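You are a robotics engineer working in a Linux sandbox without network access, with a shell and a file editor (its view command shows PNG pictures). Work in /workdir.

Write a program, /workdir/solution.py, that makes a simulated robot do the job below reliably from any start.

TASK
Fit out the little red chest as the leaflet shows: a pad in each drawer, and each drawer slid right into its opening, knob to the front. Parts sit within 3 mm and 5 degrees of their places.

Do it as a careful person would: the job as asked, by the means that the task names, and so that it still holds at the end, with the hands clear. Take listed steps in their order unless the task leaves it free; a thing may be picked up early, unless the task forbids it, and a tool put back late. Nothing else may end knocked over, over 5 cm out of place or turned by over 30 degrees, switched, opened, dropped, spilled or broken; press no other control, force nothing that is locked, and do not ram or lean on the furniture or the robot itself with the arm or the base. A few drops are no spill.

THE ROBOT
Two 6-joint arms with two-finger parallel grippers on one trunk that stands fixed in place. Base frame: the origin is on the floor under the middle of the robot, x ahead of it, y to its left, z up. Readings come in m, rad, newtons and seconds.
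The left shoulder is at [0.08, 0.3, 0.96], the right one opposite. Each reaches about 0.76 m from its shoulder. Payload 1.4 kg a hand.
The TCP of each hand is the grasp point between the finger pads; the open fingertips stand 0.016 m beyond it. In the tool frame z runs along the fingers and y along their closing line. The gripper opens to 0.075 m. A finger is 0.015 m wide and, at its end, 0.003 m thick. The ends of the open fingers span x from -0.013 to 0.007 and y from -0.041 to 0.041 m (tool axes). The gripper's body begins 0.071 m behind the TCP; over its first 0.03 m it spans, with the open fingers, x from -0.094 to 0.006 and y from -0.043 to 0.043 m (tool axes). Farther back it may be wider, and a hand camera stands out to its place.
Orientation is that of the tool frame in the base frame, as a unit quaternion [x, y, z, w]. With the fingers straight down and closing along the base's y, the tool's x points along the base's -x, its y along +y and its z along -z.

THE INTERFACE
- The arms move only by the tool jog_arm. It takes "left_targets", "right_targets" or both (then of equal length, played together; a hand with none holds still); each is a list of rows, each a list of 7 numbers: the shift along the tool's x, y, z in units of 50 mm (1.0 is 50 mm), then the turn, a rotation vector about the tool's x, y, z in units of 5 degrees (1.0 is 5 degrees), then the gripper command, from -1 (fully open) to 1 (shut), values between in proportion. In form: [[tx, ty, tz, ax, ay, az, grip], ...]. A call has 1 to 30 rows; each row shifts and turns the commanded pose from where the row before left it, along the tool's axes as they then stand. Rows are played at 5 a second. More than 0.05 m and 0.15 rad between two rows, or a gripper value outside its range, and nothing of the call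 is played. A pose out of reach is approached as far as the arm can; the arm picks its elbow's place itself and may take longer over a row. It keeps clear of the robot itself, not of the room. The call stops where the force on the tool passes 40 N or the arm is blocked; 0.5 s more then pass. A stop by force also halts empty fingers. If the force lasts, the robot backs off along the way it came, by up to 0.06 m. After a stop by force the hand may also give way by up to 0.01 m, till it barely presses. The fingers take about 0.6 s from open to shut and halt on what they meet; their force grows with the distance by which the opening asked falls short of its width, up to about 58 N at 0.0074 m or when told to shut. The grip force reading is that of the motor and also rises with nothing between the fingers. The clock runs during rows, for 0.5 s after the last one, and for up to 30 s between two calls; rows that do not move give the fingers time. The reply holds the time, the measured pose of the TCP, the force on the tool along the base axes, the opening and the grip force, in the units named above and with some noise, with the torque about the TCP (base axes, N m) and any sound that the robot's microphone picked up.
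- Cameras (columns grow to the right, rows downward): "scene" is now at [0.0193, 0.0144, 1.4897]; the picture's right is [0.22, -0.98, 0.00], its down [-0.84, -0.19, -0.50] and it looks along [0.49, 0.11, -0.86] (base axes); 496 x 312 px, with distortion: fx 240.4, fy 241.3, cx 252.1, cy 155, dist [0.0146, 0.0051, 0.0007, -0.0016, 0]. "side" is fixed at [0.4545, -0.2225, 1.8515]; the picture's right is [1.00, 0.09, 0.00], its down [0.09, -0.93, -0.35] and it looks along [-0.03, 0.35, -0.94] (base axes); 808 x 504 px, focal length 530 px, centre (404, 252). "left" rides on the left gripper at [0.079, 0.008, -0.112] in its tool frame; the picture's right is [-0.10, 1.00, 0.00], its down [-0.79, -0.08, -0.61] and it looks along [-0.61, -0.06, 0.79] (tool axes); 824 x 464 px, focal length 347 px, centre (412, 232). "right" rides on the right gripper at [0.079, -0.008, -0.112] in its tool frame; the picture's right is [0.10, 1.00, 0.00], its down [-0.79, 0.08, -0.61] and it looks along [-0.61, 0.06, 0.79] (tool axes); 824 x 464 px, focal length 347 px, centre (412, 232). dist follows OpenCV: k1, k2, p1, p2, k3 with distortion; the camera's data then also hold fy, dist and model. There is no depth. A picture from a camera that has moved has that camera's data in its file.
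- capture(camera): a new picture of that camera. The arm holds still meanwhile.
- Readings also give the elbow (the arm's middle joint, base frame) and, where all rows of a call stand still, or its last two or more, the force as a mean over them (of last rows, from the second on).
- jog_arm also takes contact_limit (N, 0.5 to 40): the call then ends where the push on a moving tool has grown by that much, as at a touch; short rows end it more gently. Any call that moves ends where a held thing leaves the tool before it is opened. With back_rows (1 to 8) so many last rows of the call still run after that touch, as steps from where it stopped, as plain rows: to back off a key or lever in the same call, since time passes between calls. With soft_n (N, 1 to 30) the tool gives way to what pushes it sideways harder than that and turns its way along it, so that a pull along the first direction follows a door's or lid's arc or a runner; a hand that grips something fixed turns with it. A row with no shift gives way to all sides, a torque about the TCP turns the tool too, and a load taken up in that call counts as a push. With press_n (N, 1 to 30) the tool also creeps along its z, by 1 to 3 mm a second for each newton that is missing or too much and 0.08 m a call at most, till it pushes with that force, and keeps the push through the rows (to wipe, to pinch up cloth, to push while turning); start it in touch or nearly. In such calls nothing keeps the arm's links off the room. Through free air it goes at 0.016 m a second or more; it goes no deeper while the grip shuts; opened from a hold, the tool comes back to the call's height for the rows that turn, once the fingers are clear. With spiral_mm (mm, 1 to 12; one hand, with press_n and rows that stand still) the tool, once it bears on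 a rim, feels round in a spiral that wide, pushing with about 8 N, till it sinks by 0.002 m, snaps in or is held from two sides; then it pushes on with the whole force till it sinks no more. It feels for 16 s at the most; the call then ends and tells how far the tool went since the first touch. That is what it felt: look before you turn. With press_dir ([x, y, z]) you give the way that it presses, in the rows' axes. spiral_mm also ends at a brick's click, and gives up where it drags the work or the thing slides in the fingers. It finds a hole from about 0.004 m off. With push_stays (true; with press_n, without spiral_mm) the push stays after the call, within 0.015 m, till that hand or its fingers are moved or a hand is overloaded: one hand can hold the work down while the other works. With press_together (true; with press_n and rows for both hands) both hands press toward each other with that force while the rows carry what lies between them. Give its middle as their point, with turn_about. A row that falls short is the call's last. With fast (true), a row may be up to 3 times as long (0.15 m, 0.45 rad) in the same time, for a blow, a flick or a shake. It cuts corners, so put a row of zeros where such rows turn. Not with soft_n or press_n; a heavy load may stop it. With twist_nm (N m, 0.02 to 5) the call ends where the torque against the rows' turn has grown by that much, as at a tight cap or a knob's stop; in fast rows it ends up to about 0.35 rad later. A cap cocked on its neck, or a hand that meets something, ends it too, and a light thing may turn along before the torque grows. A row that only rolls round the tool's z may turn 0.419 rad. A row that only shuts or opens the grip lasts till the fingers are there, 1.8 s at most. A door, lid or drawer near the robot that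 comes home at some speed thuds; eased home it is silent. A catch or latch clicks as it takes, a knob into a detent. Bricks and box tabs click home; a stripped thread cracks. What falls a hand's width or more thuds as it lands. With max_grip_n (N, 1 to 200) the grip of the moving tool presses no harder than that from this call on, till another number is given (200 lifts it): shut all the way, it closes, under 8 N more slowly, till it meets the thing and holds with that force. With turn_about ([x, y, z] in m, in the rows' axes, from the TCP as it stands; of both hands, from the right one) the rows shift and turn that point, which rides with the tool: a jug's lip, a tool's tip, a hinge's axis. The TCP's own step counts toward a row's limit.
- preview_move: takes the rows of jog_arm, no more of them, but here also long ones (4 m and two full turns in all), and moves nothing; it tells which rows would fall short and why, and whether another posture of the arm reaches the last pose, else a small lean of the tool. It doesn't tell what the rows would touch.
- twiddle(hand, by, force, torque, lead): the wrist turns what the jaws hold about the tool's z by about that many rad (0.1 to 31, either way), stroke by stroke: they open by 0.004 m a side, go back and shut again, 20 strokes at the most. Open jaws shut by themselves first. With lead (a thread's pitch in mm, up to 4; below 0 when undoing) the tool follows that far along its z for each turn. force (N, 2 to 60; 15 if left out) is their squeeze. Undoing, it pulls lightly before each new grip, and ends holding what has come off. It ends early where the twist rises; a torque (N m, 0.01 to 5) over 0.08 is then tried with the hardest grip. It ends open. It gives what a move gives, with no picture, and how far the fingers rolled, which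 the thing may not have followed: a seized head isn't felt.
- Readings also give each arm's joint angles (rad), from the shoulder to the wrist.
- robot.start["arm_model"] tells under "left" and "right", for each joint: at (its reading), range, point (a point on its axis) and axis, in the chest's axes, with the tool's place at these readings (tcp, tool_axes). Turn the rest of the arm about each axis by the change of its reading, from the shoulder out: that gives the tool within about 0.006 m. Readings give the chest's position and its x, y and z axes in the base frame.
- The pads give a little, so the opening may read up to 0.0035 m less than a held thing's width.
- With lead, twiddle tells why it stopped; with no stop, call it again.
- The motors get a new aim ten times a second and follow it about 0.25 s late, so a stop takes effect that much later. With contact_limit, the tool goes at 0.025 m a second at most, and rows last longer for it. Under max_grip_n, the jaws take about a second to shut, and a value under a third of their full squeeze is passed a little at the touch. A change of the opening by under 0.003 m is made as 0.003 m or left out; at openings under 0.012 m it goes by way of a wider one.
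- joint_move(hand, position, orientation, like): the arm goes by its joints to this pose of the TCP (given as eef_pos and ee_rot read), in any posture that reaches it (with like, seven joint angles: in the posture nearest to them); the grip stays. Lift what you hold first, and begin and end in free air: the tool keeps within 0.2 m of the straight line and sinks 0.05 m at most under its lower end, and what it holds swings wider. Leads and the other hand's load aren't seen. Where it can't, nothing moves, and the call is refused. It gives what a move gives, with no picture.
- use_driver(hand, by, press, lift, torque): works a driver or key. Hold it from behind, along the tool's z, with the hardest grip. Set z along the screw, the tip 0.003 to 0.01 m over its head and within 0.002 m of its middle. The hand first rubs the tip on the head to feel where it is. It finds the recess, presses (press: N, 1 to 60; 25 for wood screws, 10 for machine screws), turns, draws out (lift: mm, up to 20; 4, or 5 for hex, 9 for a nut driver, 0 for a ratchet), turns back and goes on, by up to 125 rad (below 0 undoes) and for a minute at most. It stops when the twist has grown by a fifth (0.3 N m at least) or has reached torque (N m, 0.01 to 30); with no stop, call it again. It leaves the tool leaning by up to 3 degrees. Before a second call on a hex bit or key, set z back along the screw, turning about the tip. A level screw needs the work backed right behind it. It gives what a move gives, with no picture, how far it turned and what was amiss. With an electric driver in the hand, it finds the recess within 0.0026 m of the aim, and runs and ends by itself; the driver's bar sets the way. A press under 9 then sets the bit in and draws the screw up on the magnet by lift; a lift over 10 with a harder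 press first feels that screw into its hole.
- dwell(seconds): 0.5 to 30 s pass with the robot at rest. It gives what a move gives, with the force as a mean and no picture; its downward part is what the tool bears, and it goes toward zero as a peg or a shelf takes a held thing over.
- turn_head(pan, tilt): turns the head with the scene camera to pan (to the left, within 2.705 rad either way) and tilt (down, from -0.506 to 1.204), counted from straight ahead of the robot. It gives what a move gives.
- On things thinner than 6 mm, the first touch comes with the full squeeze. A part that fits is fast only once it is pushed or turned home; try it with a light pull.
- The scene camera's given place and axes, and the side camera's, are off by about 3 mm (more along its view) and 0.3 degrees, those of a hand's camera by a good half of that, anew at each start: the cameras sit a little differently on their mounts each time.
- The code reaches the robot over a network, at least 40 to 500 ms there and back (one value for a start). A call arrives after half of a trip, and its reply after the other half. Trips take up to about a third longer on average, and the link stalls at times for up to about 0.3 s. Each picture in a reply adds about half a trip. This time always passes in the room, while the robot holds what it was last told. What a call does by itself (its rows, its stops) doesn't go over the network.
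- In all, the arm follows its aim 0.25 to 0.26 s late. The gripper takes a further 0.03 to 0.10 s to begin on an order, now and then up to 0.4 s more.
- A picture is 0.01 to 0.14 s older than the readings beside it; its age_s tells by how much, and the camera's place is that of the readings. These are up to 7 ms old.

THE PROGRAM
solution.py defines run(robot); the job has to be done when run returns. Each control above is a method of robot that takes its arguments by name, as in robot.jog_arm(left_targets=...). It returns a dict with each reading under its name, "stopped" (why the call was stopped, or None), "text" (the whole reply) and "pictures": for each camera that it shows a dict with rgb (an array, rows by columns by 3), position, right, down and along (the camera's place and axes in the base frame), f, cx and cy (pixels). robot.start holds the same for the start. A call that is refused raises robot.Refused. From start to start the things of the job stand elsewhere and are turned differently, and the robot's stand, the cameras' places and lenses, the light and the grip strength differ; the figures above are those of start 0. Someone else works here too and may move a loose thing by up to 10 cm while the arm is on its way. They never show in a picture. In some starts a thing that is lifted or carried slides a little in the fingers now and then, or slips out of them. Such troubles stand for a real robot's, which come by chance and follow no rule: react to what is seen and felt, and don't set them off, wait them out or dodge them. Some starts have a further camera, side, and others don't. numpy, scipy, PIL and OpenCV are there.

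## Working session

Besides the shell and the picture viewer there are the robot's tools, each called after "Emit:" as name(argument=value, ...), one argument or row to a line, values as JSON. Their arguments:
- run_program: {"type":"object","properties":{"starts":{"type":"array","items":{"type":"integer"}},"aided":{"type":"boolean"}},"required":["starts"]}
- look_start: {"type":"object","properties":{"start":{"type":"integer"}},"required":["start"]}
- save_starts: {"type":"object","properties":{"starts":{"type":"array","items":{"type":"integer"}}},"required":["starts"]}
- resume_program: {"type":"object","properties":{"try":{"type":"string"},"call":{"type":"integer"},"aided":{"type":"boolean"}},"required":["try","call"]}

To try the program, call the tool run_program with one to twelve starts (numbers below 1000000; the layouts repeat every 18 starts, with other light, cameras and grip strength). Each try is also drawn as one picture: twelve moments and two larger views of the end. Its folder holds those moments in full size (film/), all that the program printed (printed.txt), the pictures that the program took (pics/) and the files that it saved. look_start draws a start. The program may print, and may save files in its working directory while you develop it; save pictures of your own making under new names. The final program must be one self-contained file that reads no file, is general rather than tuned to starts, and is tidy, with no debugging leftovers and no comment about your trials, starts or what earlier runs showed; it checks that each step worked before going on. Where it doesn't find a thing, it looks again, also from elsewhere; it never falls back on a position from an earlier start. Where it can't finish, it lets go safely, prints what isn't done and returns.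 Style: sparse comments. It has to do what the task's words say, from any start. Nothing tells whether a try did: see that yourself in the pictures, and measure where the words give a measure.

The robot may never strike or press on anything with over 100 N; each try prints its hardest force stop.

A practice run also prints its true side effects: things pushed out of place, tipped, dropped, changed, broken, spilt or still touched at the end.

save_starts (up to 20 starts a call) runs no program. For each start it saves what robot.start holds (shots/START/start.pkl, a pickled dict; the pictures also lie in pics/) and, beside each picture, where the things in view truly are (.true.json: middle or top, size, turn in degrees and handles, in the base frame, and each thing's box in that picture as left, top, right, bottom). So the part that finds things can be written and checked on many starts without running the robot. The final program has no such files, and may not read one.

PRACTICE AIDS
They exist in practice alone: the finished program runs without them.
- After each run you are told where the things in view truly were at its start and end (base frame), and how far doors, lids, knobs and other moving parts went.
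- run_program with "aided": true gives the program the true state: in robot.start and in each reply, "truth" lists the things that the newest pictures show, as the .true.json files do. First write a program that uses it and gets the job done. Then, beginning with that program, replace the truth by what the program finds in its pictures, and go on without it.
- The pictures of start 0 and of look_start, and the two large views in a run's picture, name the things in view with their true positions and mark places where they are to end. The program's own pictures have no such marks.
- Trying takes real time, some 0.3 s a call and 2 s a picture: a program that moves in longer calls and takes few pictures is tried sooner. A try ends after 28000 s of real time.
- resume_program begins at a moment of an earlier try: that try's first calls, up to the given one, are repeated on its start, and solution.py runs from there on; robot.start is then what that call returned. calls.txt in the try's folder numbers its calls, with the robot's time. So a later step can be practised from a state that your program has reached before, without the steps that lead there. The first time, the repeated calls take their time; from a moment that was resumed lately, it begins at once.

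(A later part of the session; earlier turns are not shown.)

View /workdir/dev/a.png

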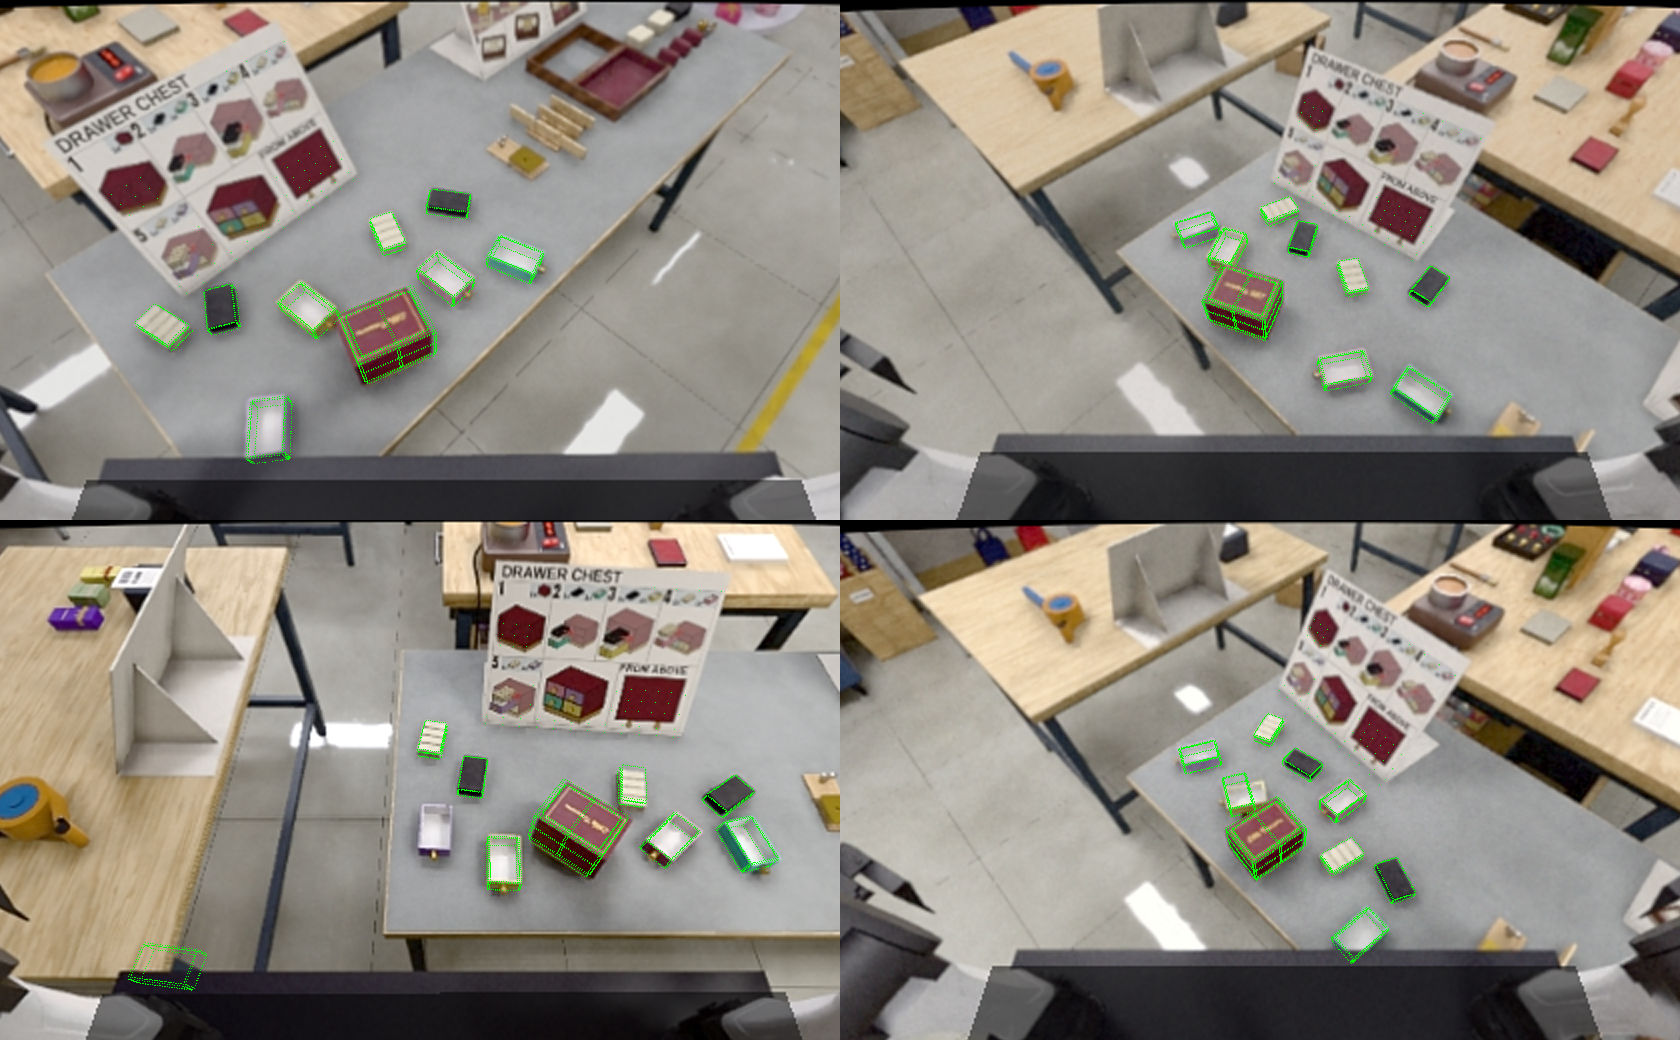

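```bash
cd /workdir; ls; ls src dev; cat src/a_geometry.py src/b_shapes.py
```

```text
dev
pics
runs
shots
solution.py
src
start0
dev:
__pycache__
a.png
chk.py
dims0.py
fing.py
kin.py
lib.py
mot.py
scenes.png
sheet.py
side0.png
side1.png
side2.png
summ.py
t_scene.py
zoom.py

src:
a_geometry.py
b_shapes.py
c_view.py
"""Fits out the drawer chest: a pad into each drawer, each drawer into its opening.

The head camera maps the table. A hand camera measures each part against its known shape just
before it is handled, so that the arm's own errors drop out. The chest is pushed round if its
front can't be reached. Frames of things: origin under the middle, y from front to back, z up.
"""
import heapq
import itertools

import cv2
import numpy as np
from scipy.spatial.transform import Rotation

TABLE = 0.74
SIDE = {"left": 1.0, "right": -1.0}
UP = np.array([0.0, 0.0, 1.0])


# ---------------------------------------------------------------- poses

def rx(a):
    c, s = np.cos(a), np.sin(a)
    return np.array([[1, 0, 0], [0, c, -s], [0, s, c]])


def ry(a):
    c, s = np.cos(a), np.sin(a)
    return np.array([[c, 0, s], [0, 1, 0], [-s, 0, c]])


def rz(a):
    c, s = np.cos(a), np.sin(a)
    return np.array([[c, -s, 0], [s, c, 0], [0, 0, 1]])


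def rot(v):
    return Rotation.from_rotvec(v).as_matrix()


def rotvec(R):
    return Rotation.from_matrix(R).as_rotvec()


def pose(R=None, p=(0, 0, 0)):
    T = np.eye(4)
    if R is not None:
        T[:3, :3] = R
    T[:3, 3] = p
    return T


def shift(x=0.0, y=0.0, z=0.0):
    return pose(p=(x, y, z))


def inv(T):
    return pose(T[:3, :3].T, -T[:3, :3].T @ T[:3, 3])


def apply(T, points):
    return np.asarray(points) @ T[:3, :3].T + T[:3, 3]


def on_table(x, y, yaw):
    return pose(rz(yaw), (x, y, TABLE))


def yaw_of(T):
    return np.arctan2(T[1, 0] - T[0, 1], T[0, 0] + T[1, 1])


def flat(T):
    return on_table(T[0, 3], T[1, 3], yaw_of(T))


def tilt_of(T):
    return np.arccos(np.clip(T[2, 2], -1, 1))


def wrap(a):
    return (a + np.pi) % (2 * np.pi) - np.pi


def gap(A, B):
    """Distance and angle between two poses."""
    cos = (np.trace(A[:3, :3].T @ B[:3, :3]) - 1) / 2
    return np.linalg.norm(A[:3, 3] - B[:3, 3]), np.arccos(np.clip(cos, -1, 1))


def blend(A, B, t):
    R = A[:3, :3] @ rot(t * rotvec(A[:3, :3].T @ B[:3, :3]))
    return pose(R, (1 - t) * A[:3, 3] + t * B[:3, 3])


def grid(*axes):
    return np.stack(np.meshgrid(*axes, indexing="ij"), -1).reshape(-1, len(axes))


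# ---------------------------------------------------------------- shapes

# Colours are relative to the grey of the table top.
COLOURS = {
    "red": (0.9, 0.22, 0.33), "gold": (1.7, 1.3, 0.45), "lining": (1.7, 1.68, 1.68),
    "teal": (0.6, 1.55, 1.35), "yellow": (1.7, 1.6, 0.85), "pink": (1.8, 1.3, 1.45),
    "purple": (1.45, 1.25, 1.7), "cream": (1.7, 1.6, 1.35), "black": (0.3, 0.29, 0.31),
}
DRAWERS = ("teal", "yellow", "pink", "purple")
CELL_X, CELL_Z, CELL_HALF, CELL_HEIGHT = 0.03075, (0.020, 0.0555), 0.02875, 0.0315
FRONT = -0.047


class Shape:
    """A thing made of coloured boxes (colour, x0, x1, y0, y1, z0, z1 in mm)."""

    def __init__(self, half, height, boxes):
        self.half, self.height, self.boxes = np.array(half), height, boxes
        self.colour = np.array([COLOURS[b[0]] for b in boxes])
        limits = np.array([b[1:] for b in boxes]).reshape(-1, 3, 2) / 1000
        self.lo, self.hi = limits.min(2), limits.max(2)
        points, along = [], []
        for box, lo, hi in zip(boxes, self.lo, self.hi):
            for axis in np.flatnonzero(hi - lo > 0.0135):
                spans = list(zip(lo, hi))
                spans[axis] = np.linspace(lo[axis] + 0.003, hi[axis] - 0.003,
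                                          int((hi - lo)[axis] / 0.004))
                points.append(grid(*spans))
                along.append(np.tile(np.eye(3)[axis], (len(points[-1]), 1)))
        edges = np.hstack([np.vstack(points), np.vstack(along)])
        edges = edges[np.unique(np.round(edges / 0.001), axis=0, return_index=True)[1]]
        self.edge, self.edge_along = edges[:, :3], edges[:, 3:]


def chest_shape():
    boxes = [("gold", -60.5, 60.5, -44, 44, 0, 16), ("red", -63.5, 63.5, 43, 47, 16, 91)]
    boxes += [("red", x - 2, x + 2, -47, 47, 16, 91) for x in (-61.5, 0, 61.5)]
    boxes += [("red", -63.5, 63.5, -47, 47, z, z + 4) for z in (16, 51.5, 87)]
    for s in (-1, 1):
        boxes += [("gold", s * 53.8, s * 55.2, -39.2, 39.2, 90, 91.1),
                  ("gold", -55.2, 55.2, s * 37.8, s * 39.2, 90, 91.1)]
    return Shape((0.0635, 0.047), 0.091, boxes)


def drawer_shape(colour):
    boxes = [("lining", -25, 25, -42, 42, 1, 3), (colour, -28, 28, -45, 45, 0, 1),
             ("gold", -5.5, 5.5, -60, -54, 9.5, 20.5), ("gold", -3, 3, -54, -45, 12, 18)]
    for s in (-1, 1):
        boxes += [(colour, s * 25.1, s * 28, -45, 45, 0, 30),
                  (colour, -28, 28, s * 42.1, s * 45, 0, 30),
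                  ("lining", s * 25, s * 25.1, -42, 42, 3, 29.9),
                  ("lining", -25, 25, s * 42, s * 42.1, 3, 29.9)]
    return Shape((0.028, 0.045), 0.030, boxes)


def pad_shape(colour):
    if colour == "black":
        boxes = [(colour, -24.5, 24.5, -40.5, 40.5, 1, 21), (colour, -23.5, 23.5, -41.5, 41.5, 1, 21),
                 (colour, -23.5, 23.5, -40.5, 40.5, 0, 22)]
    else:
        boxes = [(colour, -24.5, 24.5, -40.5, 40.5, 0, 13), (colour, -23.5, 23.5, -41.5, 41.5, 0, 13),
                 (colour, -22.5, 22.5, -39.5, 39.5, 13, 20.5)]
    return Shape((0.0245, 0.0415), 0.022, boxes)


SHAPES = {"chest": chest_shape(), **{c: drawer_shape(c) for c in DRAWERS},
          **{c: pad_shape(c) for c in ("black", "cream")}}


def cast(origin, rays, items):
    """Distance and expected colour along rays, for items given as (kind, pose)."""
    depth = np.full(len(rays), np.inf)
    colour = np.ones((len(rays), 3))
    for kind, T in items:
        shape = SHAPES[kind]
        o = apply(inv(T), origin)
        d = rays @ T[:3, :3] + 1e-12
        a, b = (shape.lo.min(0) - o) / d, (shape.hi.max(0) - o) / d
        near = np.flatnonzero(np.minimum(a, b).max(1) < np.maximum(a, b).min(1))
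        d = d[near]
        a, b = (shape.lo - o) / d[:, None], (shape.hi - o) / d[:, None]
        enter = np.minimum(a, b)
        t = enter.max(2)
        t[(t > np.maximum(a, b).min(2)) | (t < 0)] = np.inf
        box = t.argmin(1)
        t = t.min(1)
        hit = np.flatnonzero(t < depth[near])
        axis = enter[hit, box[hit]].argmax(1)
        shade = 0.6 - 0.4 * np.sign(d[hit, axis]) * T[2, axis]
        if kind == "chest":
            p = o + t[hit, None] * d[hit]
            inside = (abs(p[:, 0]) < 0.06) & (abs(p[:, 1]) < 0.0469) & (abs(p[:, 2] - 0.0535) < 0.034)
            shade[inside] = (0.2 * (axis == 2) + 0.4)[inside] * np.exp((FRONT - p[inside, 1]) / 0.04)
        depth[near[hit]] = t[hit]
        colour[near[hit]] = shape.colour[box[hit]] * shade[:, None]
    return depth, colour
```

```bash
cd /workdir; cat src/c_view.py; cat dev/lib.py dev/t_scene.py
```

```text
# ---------------------------------------------------------------- pictures

# One finger, with y counted outward from its inner face, and the gripper's body (tool frame).
FINGER = np.array([[3, 0, 16], [-9, 0, 16], [3, 2, 16], [-9, 2, 16], [-23, 0, 1], [-54, 0, -43],
                   [-60, 0, -67], [3, 25, -50], [3, 26, -67], [4, 0, -67], [-50, 25, -60]]) / 1000
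BODY = grid((-0.094, 0.004), (-0.045, 0.045), (-0.058, -0.1))
BEAM = grid((-0.05, 0.125), (-0.42, 0.42), (0.8, 0.89))


class View:
    """A picture with its colours taken relative to the table's grey."""

    def __init__(self, picture, camera, solids, spot):
        self.T, self.origin = camera, camera[:3, 3]
        self.f = np.array([picture["f"], picture.get("fy", picture["f"])])
        self.centre = np.array([picture["cx"], picture["cy"]]) - 0.5
        rgb = np.asarray(picture["rgb"])[..., :3].astype(np.float32)
        if picture.get("dist") is not None:
            K = np.array([[self.f[0], 0, self.centre[0]], [0, self.f[1], self.centre[1]], [0, 0, 1]])
            rgb = cv2.undistort(rgb, K, np.asarray(picture["dist"], float))
        hidden = np.zeros(rgb.shape[:2], np.uint8)
        for points in solids:
            outline = cv2.convexHull(np.round(self.project(points)).astype(np.int32))
            cv2.fillConvexPoly(hidden, outline, 1)
        self.open = 1 - cv2.dilate(hidden, np.ones((5, 5), np.uint8)).astype(np.float32)
        self.rgb = rgb / self.grey(rgb, spot)
        self.maps = {}

    def project(self, points):
        local = (points - self.origin) @ self.T[:3, :3]
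        return local[..., :2] / np.maximum(local[..., 2:], 0.005) * self.f + self.centre

    def rays(self, pixels):
        xy = (pixels - self.centre) / self.f
        return np.concatenate([xy, np.ones_like(xy[..., :1])], -1) @ self.T[:3, :3].T

    @staticmethod
    def sample(image, pixels):
        count = pixels.size // 2
        rows = np.zeros((count // 1000 + 1, 1000, 2), np.float32)
        rows.reshape(-1, 2)[:count] = np.clip(pixels.reshape(-1, 2), -9, 9999)
        values = cv2.remap(image, rows, None, cv2.INTER_LINEAR)
        return values.reshape((-1,) + image.shape[2:])[:count].reshape(pixels.shape[:-1] + image.shape[2:])

    def grey(self, rgb, spot):
        steps = np.linspace(-0.16, 0.16, 40)
        pixels = self.project(grid(steps + spot[0], steps + spot[1], [TABLE]))
        values = self.sample(rgb, pixels)[self.sample(self.open, pixels) > 0.99] + 1
        if len(values) < 50:
            values = rgb[self.open > 0][::50] + 1
        logs = np.log(values)
        middle = np.median(logs, 0)
        for _ in range(4):
            off = logs - middle
            light = off.mean(1)
            weight = np.exp(-(light / 0.35) ** 2 - ((off - light[:, None]) ** 2).sum(1) / 0.08 ** 2) + 1e-9
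            middle = weight @ logs / weight.sum()
        return np.exp(middle).astype(np.float32)

    def likeness(self, colour):
        """Picture of how much each pixel looks like that colour, from 0 to 1."""
        if not self.maps:
            rgb = cv2.GaussianBlur(self.rgb, (0, 0), 0.6)
            light = rgb.mean(2)
            tint = (rgb - light[..., None]) / (light[..., None] + 0.15)
            self.maps["base"] = light, tint, np.linalg.norm(tint, axis=2)
        if colour not in self.maps:
            light, tint, strength = self.maps["base"]

            def ramp(value, zero, one):
                return np.clip((value - zero) / (one - zero), 0, 1)

            if colour == "table":
                like = ramp(light, 0.35, 0.55) * ramp(light, 1.45, 1.2) * ramp(strength, 0.14, 0.06)
            elif colour == "black":
                like = ramp(light, 0.62, 0.42) * ramp(strength, 0.25, 0.12)
            elif colour == "lining":
                like = ramp(light, 1.0, 1.3) * ramp(strength, 0.16, 0.07)
            else:
                hue = np.array(COLOURS[colour], np.float32)
                hue -= hue.mean()
                along = tint @ (hue / np.linalg.norm(hue))
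                pure = along - 1.3 * np.sqrt(np.maximum(strength ** 2 - along ** 2, 0))
                if colour == "cream":
                    like = ramp(pure, 0.02, 0.07) * ramp(along, 0.36, 0.26) * ramp(light, 0.5, 1.0)
                else:
                    like = ramp(pure, 0.03, {"red": 0.3, "gold": 0.4, "yellow": 0.25}.get(colour, 0.14))
            self.maps[colour] = like.astype(np.float32)
        return self.maps[colour]


def edge_matches(view, kind, T, others, step, reach):
    """Samples of the shape's edges, with the shifts (px) at which the picture shows such an edge."""
    shape, items = SHAPES[kind], [(kind, T)] + others
    points = apply(T, shape.edge)
    pixels = view.project(points)
    seen = (view.sample(view.open, pixels) > 0.99)
    seen &= cast(view.origin, points - view.origin, items)[0] > 0.998
    points, pixels = points[seen], pixels[seen]
    along = view.project(points + 0.001 * shape.edge_along[seen] @ T[:3, :3].T) - pixels
    along /= np.linalg.norm(along, axis=1, keepdims=True) + 1e-9
    normal = along[:, ::-1] * (1, -1)

    def across(count):
        return pixels[:, None] + step * (np.arange(-count, count) + 0.5)[:, None] * normal[:, None]

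    half = int(round(3 / step)) + 1
    drawn = cast(view.origin, view.rays(across(half)).reshape(-1, 3), items)[1].reshape(-1, 2 * half, 3)
    offsets = step * np.arange(1 - half, half)
    window = np.exp(-0.5 * (offsets / 2.2) ** 2)
    wanted = np.diff(drawn, axis=1)
    keep = np.linalg.norm(wanted[:, half - 1], axis=1) > 0.09
    keep &= view.sample(view.open, across(half)).min(1) > 0.99
    points, pixels, normal, along, wanted = (a[keep] for a in (points, pixels, normal, along, wanted))
    blur = np.exp(-0.5 * ((offsets[:, None] - offsets) / 0.8) ** 2)
    wanted = np.einsum("jk,nkc->njc", blur / blur[half - 1].sum(), wanted) * window[:, None]
    size = np.linalg.norm(wanted, axis=(1, 2))[:, None]

    span = int(reach / step)
    line = across(half + span)
    shown = sum(view.sample(view.rgb, line + t * along[:, None]) for t in (-2, -1, 0, 1, 2)) / 5
    shown = np.diff(shown, axis=1) * view.sample(view.open, line[:, 1:])[..., None]
    shown = np.lib.stride_tricks.sliding_window_view(shown, 2 * half - 1, axis=1) * window
    match = np.einsum("nsck,nkc->ns", shown, wanted) / size
    score = match / np.sqrt((shown ** 2).sum((2, 3)) + (0.3 * size + 0.02 * step) ** 2)
    before, peak, after = match[:, :-2], match[:, 1:-1], match[:, 2:]
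    is_peak = (peak > before) & (peak >= after)
    fine = 0.5 * (after - before) / np.maximum(2 * peak - before - after, 1e-9)
    shifts = step * (np.arange(1 - span, span) + fine * is_peak)
    return points, normal, shifts, np.clip(score[:, 1:-1], 0, 1) ** 2 * is_peak


def fit(view, kind, start, others=(), spread=(0.01, 0.01, 0.01, 0.06, 0.06, 0.2), reach=10):
    """Pose at which the shape's edges lie on the picture's, and the share of them that do.

    spread tells how far off the start may be, along and about the thing's own axes.
    """
    T, support = start, 0.0
    middle = shift(z=SHAPES[kind].height / 2)
    stiffness = np.diag(1 / np.square(spread))
    for step, span, widths in ((1.0, reach + 2, reach * np.array([0.7, 0.5, 0.35, 0.25, 0.2])),
                               (1.0, 6, (2.5, 1.8, 1.3, 1.0)), (0.5, 3, (1.0, 0.7, 0.6, 0.6))):
        points, normal, shifts, strength = edge_matches(view, kind, T, list(others), step, span)
        if len(points) < 12:
            return T, 0.0
        frame = T @ middle
        axes, pixels = frame[:3, :3].T, view.project(points)
        moves = list(axes) + [np.cross(a, points - frame[:3, 3]) for a in axes]
        J = np.stack([((view.project(points + 1e-4 * m) - pixels) * normal).sum(1) for m in moves], 1) / 1e-4
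        drift = inv(start @ middle) @ frame
        drift = np.r_[drift[:3, 3], rotvec(drift[:3, :3])]
        change = np.zeros(6)
        for width in np.repeat(widths, 2):
            vote = strength * np.exp(-0.5 * ((shifts - (J @ change)[:, None]) / width) ** 2)
            total = vote.sum(1)
            target = (vote * shifts).sum(1) / (total + 1e-9)
            weight = total / (total + 0.25) / (1 + width) ** 2
            change = np.linalg.solve((J.T * weight) @ J + stiffness, (J.T * weight) @ target - stiffness @ drift)
        T = frame @ pose(rot(change[3:]), change[:3]) @ inv(middle)
        support = np.mean(total > 0.12)
    return T, support


# ---------------------------------------------------------------- searching a picture

LEAFLET_LEAN = 0.44
LEAFLET_SIZE = (0.42, 0.293)


def box_probes(half, low, high):
    """Points on a box's sides, and just outside its outline, each with the way it must face."""
    sides, outside = [], []
    for axis, s in itertools.product((0, 1), (-1, 1)):
        normal = s * np.eye(3)[axis]
        for t in np.linspace(-0.8, 0.8, 5):
            foot = normal * half[axis] + t * half[1 - axis] * np.eye(3)[1 - axis]
            sides += [np.r_[foot + UP * (low + (high - low) * h), normal] for h in (0.25, 0.75)]
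            outside += [np.r_[foot + 0.006 * normal, normal],
                        np.r_[foot + 0.006 * normal + UP * high, -normal]]
    return np.array(sides), np.array(outside)


def upward(points):
    return np.hstack([points, np.tile(UP, (len(points), 1))])


def probes(kind):
    """Groups of (colour, weight, points) that tell whether a thing stands at a place."""
    if kind == "leaflet":
        def board(u, v):
            return upward(grid(u, v, [0.0]) @ rx(np.pi / 2 - LEAFLET_LEAN).T)
        red = np.vstack([board(np.linspace(0.09, 0.17, 4), np.linspace(0.04, 0.085, 3)),
                         board(np.linspace(-0.185, -0.135, 3), np.linspace(0.155, 0.195, 3))])
        white = np.vstack([board(np.linspace(-0.2, 0.2, 12), [0.008]), board([-0.11, 0.06, 0.2], [0.04, 0.08]),
                           board(np.linspace(0.08, 0.2, 4), [0.27])])
        return [("red", 0.5, red), ("red", -0.5, white), ("lining", 0.5, white),
                ("lining", -0.5, upward(grid(np.linspace(-0.2, 0.2, 12), [-0.012], [0.0])))]
    shape = SHAPES[kind]
    (w, d), h = shape.half, shape.height
    sides, outside = box_probes(shape.half, 0.016 * (kind == "chest"), h)
    top = upward(grid(np.linspace(-w, w, 4) * 0.8, np.linspace(-d, d, 6) * 0.85, [h]))
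    if kind in DRAWERS:
        rim = upward(np.vstack([grid((0.0015 - w, w - 0.0015), np.linspace(-d, d, 8) * 0.9, [h]),
                                grid(np.linspace(-w, w, 5) * 0.9, (0.0015 - d, d - 0.0015), [h])]))
        inner = top * (0.7, 0.8, 1, 1, 1, 1)
        return [(kind, 1.0, np.vstack([rim, sides])), (kind, -0.6, inner), (kind, -0.5, outside),
                ("table", 0.15, outside), ("gold", 0.15, upward(grid((-0.003, 0.003), (-0.057,), (0.018,))))]
    colour = "red" if kind == "chest" else kind
    return [(colour, 0.85, np.vstack([top, sides])), (colour, -0.6, outside), ("table", 0.25, outside)]


PROBES = {kind: probes(kind) for kind in (*SHAPES, "leaflet")}


def rate(view, kind, places, visible):
    """How well the picture shows the thing at each place (x, y, yaw)."""
    c, s = np.cos(places[:, 2:]), np.sin(places[:, 2:])
    total = np.zeros(len(places))
    for colour, weight, probe in PROBES[kind]:
        x, y, z, nx, ny, nz = probe.T
        points = np.stack([c * x - s * y + places[:, :1], s * x + c * y + places[:, 1:2], z + TABLE + 0 * c], -1)
        sight = view.origin - points
        facing = (c * nx - s * ny) * sight[..., 0] + (s * nx + c * ny) * sight[..., 1] + nz * sight[..., 2]
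        facing = np.clip(3 * facing / np.linalg.norm(sight, axis=-1), 0, 1)
        pixels = view.project(points)
        seen = facing * view.sample(visible, pixels)
        count = np.maximum(seen.sum(1), (0.55 if weight > 0 else 0.2) * facing.sum(1) + 1e-6)
        total += weight * (seen * view.sample(view.likeness(colour), pixels)).sum(1) / count
    return total


def search(view, kind, spots, visible, count=1):
    """The best places for the thing among the spots (x, y), as (score, pose), best first."""
    colour, _, probe = PROBES[kind][0]
    shown = view.likeness(colour) * visible
    if kind == "leaflet":
        yaws = np.arange(0, 2 * np.pi, 0.15)
    else:
        ring = np.vstack([grid(*[np.linspace(-0.6, 0.6, 7) * SHAPES[kind].half.max()] * 2, [0.0])])
        around = np.c_[spots, np.full(len(spots), TABLE + SHAPES[kind].height)][:, None] + ring
        spots = spots[view.sample(shown, view.project(around)).mean(1) > (0.04 if kind in DRAWERS else 0.2)]
        yaws = np.arange(0, np.pi, np.pi / 10)
    if not len(spots):
        return []
    places = np.array([(x, y, yaw) for x, y in spots for yaw in yaws])
    scores = np.concatenate([rate(view, kind, part, visible)
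                             for part in np.array_split(places, len(places) // 2000 + 1)])
    found = []
    steps = grid(*[(-1, 0, 1)] * 3) * (1, 1, 4 if kind == "leaflet" else 20)
    for _ in range(count + 2):
        if scores.max() < -5:
            break
        first = places[scores.argmax()]
        scores[np.linalg.norm(places[:, :2] - first[:2], axis=1) < 0.03] = -9
        for best in (first, first + (0, 0, np.pi))[:1 + (kind in DRAWERS)]:
            for size in (0.005, 0.005, 0.003, 0.002, 0.001):
                rated = rate(view, kind, best + size * steps, visible)
                best = best + size * steps[rated.argmax()]
            found.append((rated.max(), on_table(*best)))
    result = []
    for score, T in sorted(found, key=lambda f: -f[0]):
        if all(gap(T, other)[0] > 0.045 for _, other in result):
            result.append((score, T))
    return result[:count]

import glob,pickle,os,sys,time
_src=''.join(open(f).read() for f in sorted(glob.glob('/workdir/src/[a-z]_*.py')))
open('/tmp/_all.py','w').write(_src)
exec(compile(_src,'/tmp/_all.py','exec'))
np.set_printoptions(precision=2,suppress=True,linewidth=180)
def cam_pose(p):
    u,_,v=np.linalg.svd(np.c_[p['right'],p['down'],p['along']]); return pose(u@v,p['position'])
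def tcp(r,h): return pose(Rotation.from_quat(r[h+'_ee_rot']).as_matrix(),r[h+'_eef_pos'])
def own(T,opening):
    return [apply(T,BODY)]+[apply(T,(FINGER+(0,opening/2,0))*(1,s,1)) for s in (1,-1)]
def truth_pose(t):
    T=on_table(*t['centre'][:2],np.radians(t['yaw']))
    return T@shift(y=0.0075) if t['name']=='card drawer' else T@shift(y=-0.0965) if t['name']=='leaflet' else T
def draw(view,items,k=1,roi=None,gamma=0.7):
    im=(np.clip(view.rgb*0.5,0,1)**gamma*255).astype(np.uint8)[...,::-1].copy(); im[view.open<1]//=2
    im=cv2.resize(im,None,fx=k,fy=k,interpolation=cv2.INTER_CUBIC)
    for kind,T in items:
        if kind=='leaflet': P=apply(T,np.vstack([p[2][:,:3] for p in PROBES[kind]]))
        else:
            P=apply(T,SHAPES[kind].edge); P=P[cast(view.origin,P-view.origin,[i for i in items if i[0]!='leaflet'])[0]>0.998]
        for u in view.project(P): cv2.circle(im,tuple(np.round((u+.5)*k-.5).astype(int).clip(-9999,9999).tolist()),1 if k>2 else 0,(0,255,0),-1)
    return im
from lib import *
ims=[]
for s in range(18):
    d=pickle.load(open(glob.glob(f'../runs/00[67]_start{s}/shot01.pkl')[0],'rb'))
    t0=time.time(); v=View(d['pic'],cam_pose(d['pic']),[BEAM],(0.45,0))
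    spots=grid(np.arange(0.12,0.86,0.01),np.arange(-0.75,0.75,0.01)); spots=spots[np.hypot(spots[:,0]-0.06,abs(spots[:,1])-0.3)<0.8]
    items=[];o=''
    tr=[(t['name'],truth_pose(t)) for t in d['truth']]
    for kind,n in (('leaflet',1),('chest',1),('teal',1),('yellow',1),('pink',1),('purple',1),('black',2),('cream',2)):
        R=search(v,kind,grid(np.arange(0.4,1.0,0.025),np.arange(-0.6,0.6,0.025)) if kind=='leaflet' else spots,v.open,n+1)
        for i,(sc,T) in enumerate(R):
            if i<n:
                items.append((kind,T)); nm,G=min(tr,key=lambda x:gap(x[1],T)[0]); e=np.degrees(wrap(yaw_of(T)-yaw_of(G)))
                if kind not in DRAWERS: e=(e+90)%180-90
                o+=f' {kind[:2]} {sc:.2f} {gap(G,T)[0]*1000:.0f}/{e:.0f}'
            else: o+=f'({sc:.2f})'
    print(s,'%.1fs'%(time.time()-t0),o)
    ims.append(draw(v,items,2)[:520,60:900])
cv2.imwrite('a.png',np.vstack([np.hstack([ims[i],ims[j]]) for i,j in ((0,5),(9,12))]))
```

```bash
cd /workdir; cat dev/kin.py dev/mot.py solution.py dev/sheet.py dev/zoom.py; ls runs; nproc; free -g
```

```text
import numpy as np
from scipy.spatial.transform import Rotation as Rot

SIGN = {"left": 1.0, "right": -1.0}
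UPPER, FORE, FORE_BEND, WRIST, HAND, HAND_OFFSET = 0.264, 0.2522, 0.2403, 0.074, 0.1662, 0.0446
LOW = np.array([-2.58, -1.536, 0.26, -1.536, 0.035, -2.059])
HIGH = np.array([2.58, 2.059, 3.054, 1.536, 3.107, 2.059])

def rot(v): return Rot.from_rotvec(v).as_matrix()
def rotvec(R): return Rot.from_matrix(R).as_rotvec()
def rx(a): c,s=np.cos(a),np.sin(a); return np.array([[1,0,0],[0,c,-s],[0,s,c]])
def ry(a): c,s=np.cos(a),np.sin(a); return np.array([[c,0,s],[0,1,0],[-s,0,c]])
def rz(a): c,s=np.cos(a),np.sin(a); return np.array([[c,-s,0],[s,c,0],[0,0,1]])
def pose(R,p):
    T=np.eye(4); T[:3,:3]=R; T[:3,3]=p; return T
def inv(T): return pose(T[:3,:3].T,-T[:3,:3].T@T[:3,3])
def fk(hand,q):
    s=SIGN[hand]
    R=rz(-s*q[0]); p=np.array([0.06,0.3*s,0.96])+R@[0.02,0,0]
    R=R@ry(q[1]); p=p+R[:,2]*UPPER
    R=R@ry(q[2]); p=p+R@ry(-FORE_BEND)@[0,0,FORE]
    R=R@ry(q[3]); p=p+R[:,2]*WRIST
    R=R@rx(-s*(q[4]-np.pi/2))@rz(-s*q[5])
    return pose(R,p+R@[HAND_OFFSET,0,HAND])
def ik(hand,T):
    s=SIGN[hand]; R=T[:3,:3]
    w=T[:3,3]-R@[HAND_OFFSET,0,HAND]-[0.06,0.3*s,0.96]
    yaw=np.arctan2(w[1],w[0]); A=rz(-yaw)@R
    pitch=np.arctan2(A[0,2],A[2,2])%(2*np.pi); side=-np.arcsin(np.clip(A[1,2],-1,1))
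    B=rx(-side)@ry(-pitch)@A; roll=np.arctan2(B[1,0],B[0,0])
    r=np.hypot(w[0],w[1])-0.02-WRIST*np.sin(pitch); z=w[2]-WRIST*np.cos(pitch)
    c=(r*r+z*z-UPPER**2-FORE**2)/(2*UPPER*FORE)
    if abs(c)>1: return None
    e=np.arccos(c); q2=np.arctan2(r,z)-np.arctan2(FORE*np.sin(e),UPPER+FORE*c)
    return np.array([-s*yaw,q2,e+FORE_BEND,pitch-q2-e-FORE_BEND,np.pi/2-s*side,-s*roll])
def tool(yaw,lean=0.0):
    "fingers down, camera looking along yaw; lean>0 points the fingers that way"
    return rz(yaw)@ry(np.pi-lean)
if __name__=='__main__':
    import pickle
    for s in range(0,18,3):
        st=pickle.load(open(f'/workdir/shots/{s}/start.pkl','rb'))
        for h in SIGN:
            q=np.delete(st[h+'_joint angles'],2); T=fk(h,q)
            M=pose(Rot.from_quat(st[h+'_ee_rot']).as_matrix(),st[h+'_eef_pos'])
            print(s,h,np.round((T[:3,3]-M[:3,3])*1000,1),np.round(np.degrees(rotvec(T[:3,:3].T@M[:3,:3])),2),np.round(ik(h,T)-q,4))
import numpy as np, time, pickle
from kin import *
np.set_printoptions(precision=4,suppress=True,linewidth=160)
def meas(r,h): return pose(Rot.from_quat(r[h+'_ee_rot']).as_matrix(),r[h+'_eef_pos'])
def rows(A,B,grip,step=0.03,ang=0.12):
    d=B[:3,3]-A[:3,3]; w=rotvec(A[:3,:3].T@B[:3,:3])
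    n=int(max(1,np.ceil(np.linalg.norm(d)/step),np.ceil(np.linalg.norm(w)/ang)))
    out=[];R=A[:3,:3]
    for i in range(n):
        out.append([*(R.T@d/n/0.05),*(np.degrees(w/n)/5),grip]); R=R@rot(w/n)
    return np.array(out).tolist()
class Bot:
    def __init__(s,robot):
        s.robot=robot; s.r=robot.start; s.g={'left':-1,'right':-1}; s.n=0
        s.cmd={h:meas(s.r,h) for h in s.g}
    def at(s,h): return meas(s.r,h)
    def go(s,h,T,g=None,step=0.03,ang=0.12,frm=None,quiet=False,**k):
        if g is not None: s.g[h]=g
        R=rows(s.cmd[h] if frm is None else frm,T,s.g[h],step,ang)
        for i in range(0,len(R),30):
            s.r=s.robot.jog_arm(**{h+'_targets':R[i:i+30]},**k)
        s.cmd[h]=T; M=s.at(h)
        if not quiet: print(h,s.r['clock'],'at',M[:3,3],'err',np.round((M[:3,3]-T[:3,3])*1000,1),np.round(np.degrees(rotvec(M[:3,:3]@T[:3,:3].T)),1),s.r['stopped'],s.r[h+'_force'],s.r[h+'_opening'],s.r[h+'_finger_force'])
        if s.r['stopped']: s.cmd[h]=M
    def shot(s,cam,tag=''):
        c=s.robot.capture(camera=cam); s.n+=1
        pickle.dump({'pic':c['pictures'][cam],'truth':c.get('truth'),'r':{k:v for k,v in s.r.items() if k not in('pictures',)},'cam':cam},open(f'shot{s.n:02d}{tag}.pkl','wb'))
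        return c
    def truth(s,name,cam='scene'):
        c=s.robot.capture(camera=cam)
        o=[(t['centre'],t['yaw'],t['tilt']) for t in c['truth'] if name in t['name']]; print('   truth',name,o); return o
    def park(s,h):
        y=SIGN[h]
        s.go(h,pose(tool(0.9*y),[0.24,0.52*y,1.02]))
def look_pose(hand,eye,target,up=(0,0,1)):
    C=CAM[hand]; z=np.array(target,float)-eye; z/=np.linalg.norm(z); x=np.cross(up,z); x/=np.linalg.norm(x)
    return pose(np.c_[x,np.cross(z,x),z],eye)@inv(C)
CAM={}
def cams(st):
    for h in SIGN:
        p=st['pictures'][h]; CAM[h]=inv(meas(st,h))@pose(np.c_[p['right'],p['down'],p['along']],p['position'])
def chk(h,T):
    q=ik(h,T); 
    if q is None or (q<LOW).any() or (q>HIGH).any(): print('UNREACHABLE',h,T[:3,3],q)
    return T
def ok(h,T,m=0.05):
    q=ik(h,T); return q is not None and (q>LOW+m).all() and (q<HIGH-m).all() and q[2]>0.45
def jgo(b,h,q1,g=None):
    if g is not None: b.g[h]=g
    q0=ik(h,b.cmd[h])
    for n in range(1,200):
        P=[fk(h,q0+(q1-q0)*i/n) for i in range(n+1)]
        D=[inv(A)@B for A,B in zip(P,P[1:])]
        if max(np.linalg.norm(d[:3,3]) for d in D)<0.045 and max(np.linalg.norm(rotvec(d[:3,:3])) for d in D)<0.14: break
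    R=[[*(d[:3,3]/0.05),*(np.degrees(rotvec(d[:3,:3]))/5),b.g[h]] for d in D]; R=np.array(R).tolist()
    for i in range(0,len(R),30): b.r=b.robot.jog_arm(**{h+'_targets':R[i:i+30]})
    b.cmd[h]=P[-1]; M=b.at(h)
PARK=np.array([-1.15,-0.1,1.85,1.3,np.pi/2,0])
import sys
sys.path.insert(0,'/workdir/dev')
from mot import *
def run(robot):
    b=Bot(robot); cams(robot.start)
    for h in SIGN: jgo(b,h,PARK)
    robot.turn_head(pan=0.0,tilt=1.05)
    tr=b.shot('scene')['truth']
    chest=[t for t in tr if 'chest' in t['name']][0]
    rng=np.random.default_rng(int(chest['centre'][0]*1000))
    for h in SIGN:
        todo=[t for t in tr if t['name'] in('card drawer','ring pad','brooch pad','drawer chest case') and (t['centre'][1]*SIGN[h]>0 or t is chest)]
        for t in todo:
            c=np.array(t['centre']); rad=np.arctan2(c[1]-0.3*SIGN[h],c[0]-0.06); a=np.radians(t['yaw']+90)
            if np.cos(a-rad)<-0.2: a+=np.pi
            best=None
            for yaw,back in ((a,0),(rad,0.02),(rad,0.06),(rad,0.1)):
                for lean in ((0.5,0.3,0) if rng.random()<0.5 or t is chest else (0,0.3,0.5)):
                    bk=back+(0.12 if t is chest else 0)
                    p=c-bk*np.array([np.cos(yaw),np.sin(yaw),0]); p[2]=0.82
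                    T=pose(tool(yaw,lean),p)
                    pts=[p,(T@[0.09,0,-0.12,1])[:3],(T@[-0.09,0,-0.07,1])[:3]]
                    if t is not chest and min(np.hypot(*(x-chest['centre'])[:2])+(1 if x[2]>0.88 else 0) for x in pts)<0.14: T[2,3]=0.875
                    if t is chest: T[2,3]=0.84
                    U=T.copy(); U[2,3]=0.89
                    if best is None and ok(h,T) and ok(h,U) and pts[1][0]>0.19: best=T,U
            if best is None: continue
            jgo(b,h,ik(h,best[1])); b.go(h,best[0],quiet=True); b.shot(h,'_'+t['name'].split()[-2]); b.go(h,best[1],quiet=True)
            if t['name']=='card drawer' and not hasattr(b,'did') and chest['yaw']>100:
                b.did=1; b.go(h,best[0],quiet=True)
                for ax in range(3):
                    for d in (4,8,12,8,4,0,-4,0):
                        T=best[0].copy(); T[ax,3]+=d/1000; b.go(h,T,quiet=True); b.shot(h,'_step')
                b.go(h,best[1],quiet=True)
        jgo(b,h,PARK)
import sys,pickle,numpy as np,cv2
def load(f):
    if f.endswith('.pkl'):
        d=pickle.load(open(f,'rb')); return d['pic']['rgb'][...,::-1]
    return cv2.imread(f)
if __name__=='__main__':
    out,cols,scale=sys.argv[1],int(sys.argv[2]),float(sys.argv[3]); ims=[]
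    for f in sys.argv[4:]:
        im=load(f)
        if im.shape[1]==824: im=im[::-1,::-1]
        im=cv2.resize(im,(int(824*scale),int(464*scale)),interpolation=cv2.INTER_AREA).copy()
        cv2.putText(im,f.split('/')[-1][:-4],(5,15),0,0.5,(0,255,255),1); ims.append(im)
    while len(ims)%cols: ims.append(ims[0]*0)
    cv2.imwrite(out,np.vstack([np.hstack(ims[i:i+cols]) for i in range(0,len(ims),cols)]))
import sys,numpy as np,cv2
from sheet import load
def zoom(f,x0,y0,x1,y1,k,gamma=1.0,flip=True):
    im=load(f)
    if flip and im.shape[1]==824: im=im[::-1,::-1]
    im=cv2.resize(np.ascontiguousarray(im[y0:y1,x0:x1]),None,fx=k,fy=k,interpolation=cv2.INTER_CUBIC)
    im=(255*(im/255.)**gamma).astype(np.uint8)
    for x in range((x0+19)//20*20,x1,20): cv2.putText(im,str(x),(int((x-x0+.5)*k)-10,12),0,0.4,(0,255,0),1); cv2.line(im,(int((x-x0+.5)*k),14),(int((x-x0+.5)*k),22),(0,255,0))
    for y in range((y0+19)//20*20,y1,20): cv2.putText(im,str(y),(10,int((y-y0+.5)*k)+4),0,0.4,(0,255,0),1); cv2.line(im,(0,int((y-y0+.5)*k)),(8,int((y-y0+.5)*k)),(0,255,0))
    return im
if __name__=='__main__':
    a=sys.argv; cv2.imwrite(a[1],zoom(a[2],*map(int,a[3:8]),float(a[8]) if len(a)>8 else 1))
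002_start16
003_start16
004_start8
005_start7
006_start0
006_start1
006_start2
006_start3
006_start4
006_start5
006_start6
006_start7
006_start8
007_start10
007_start11
007_start12
007_start13
007_start14
007_start15
007_start16
007_start17
007_start9
2
               total        used        free      shared  buff/cache   available
Mem:               3           0           3           0           0           3
Swap:              0           0           0
```

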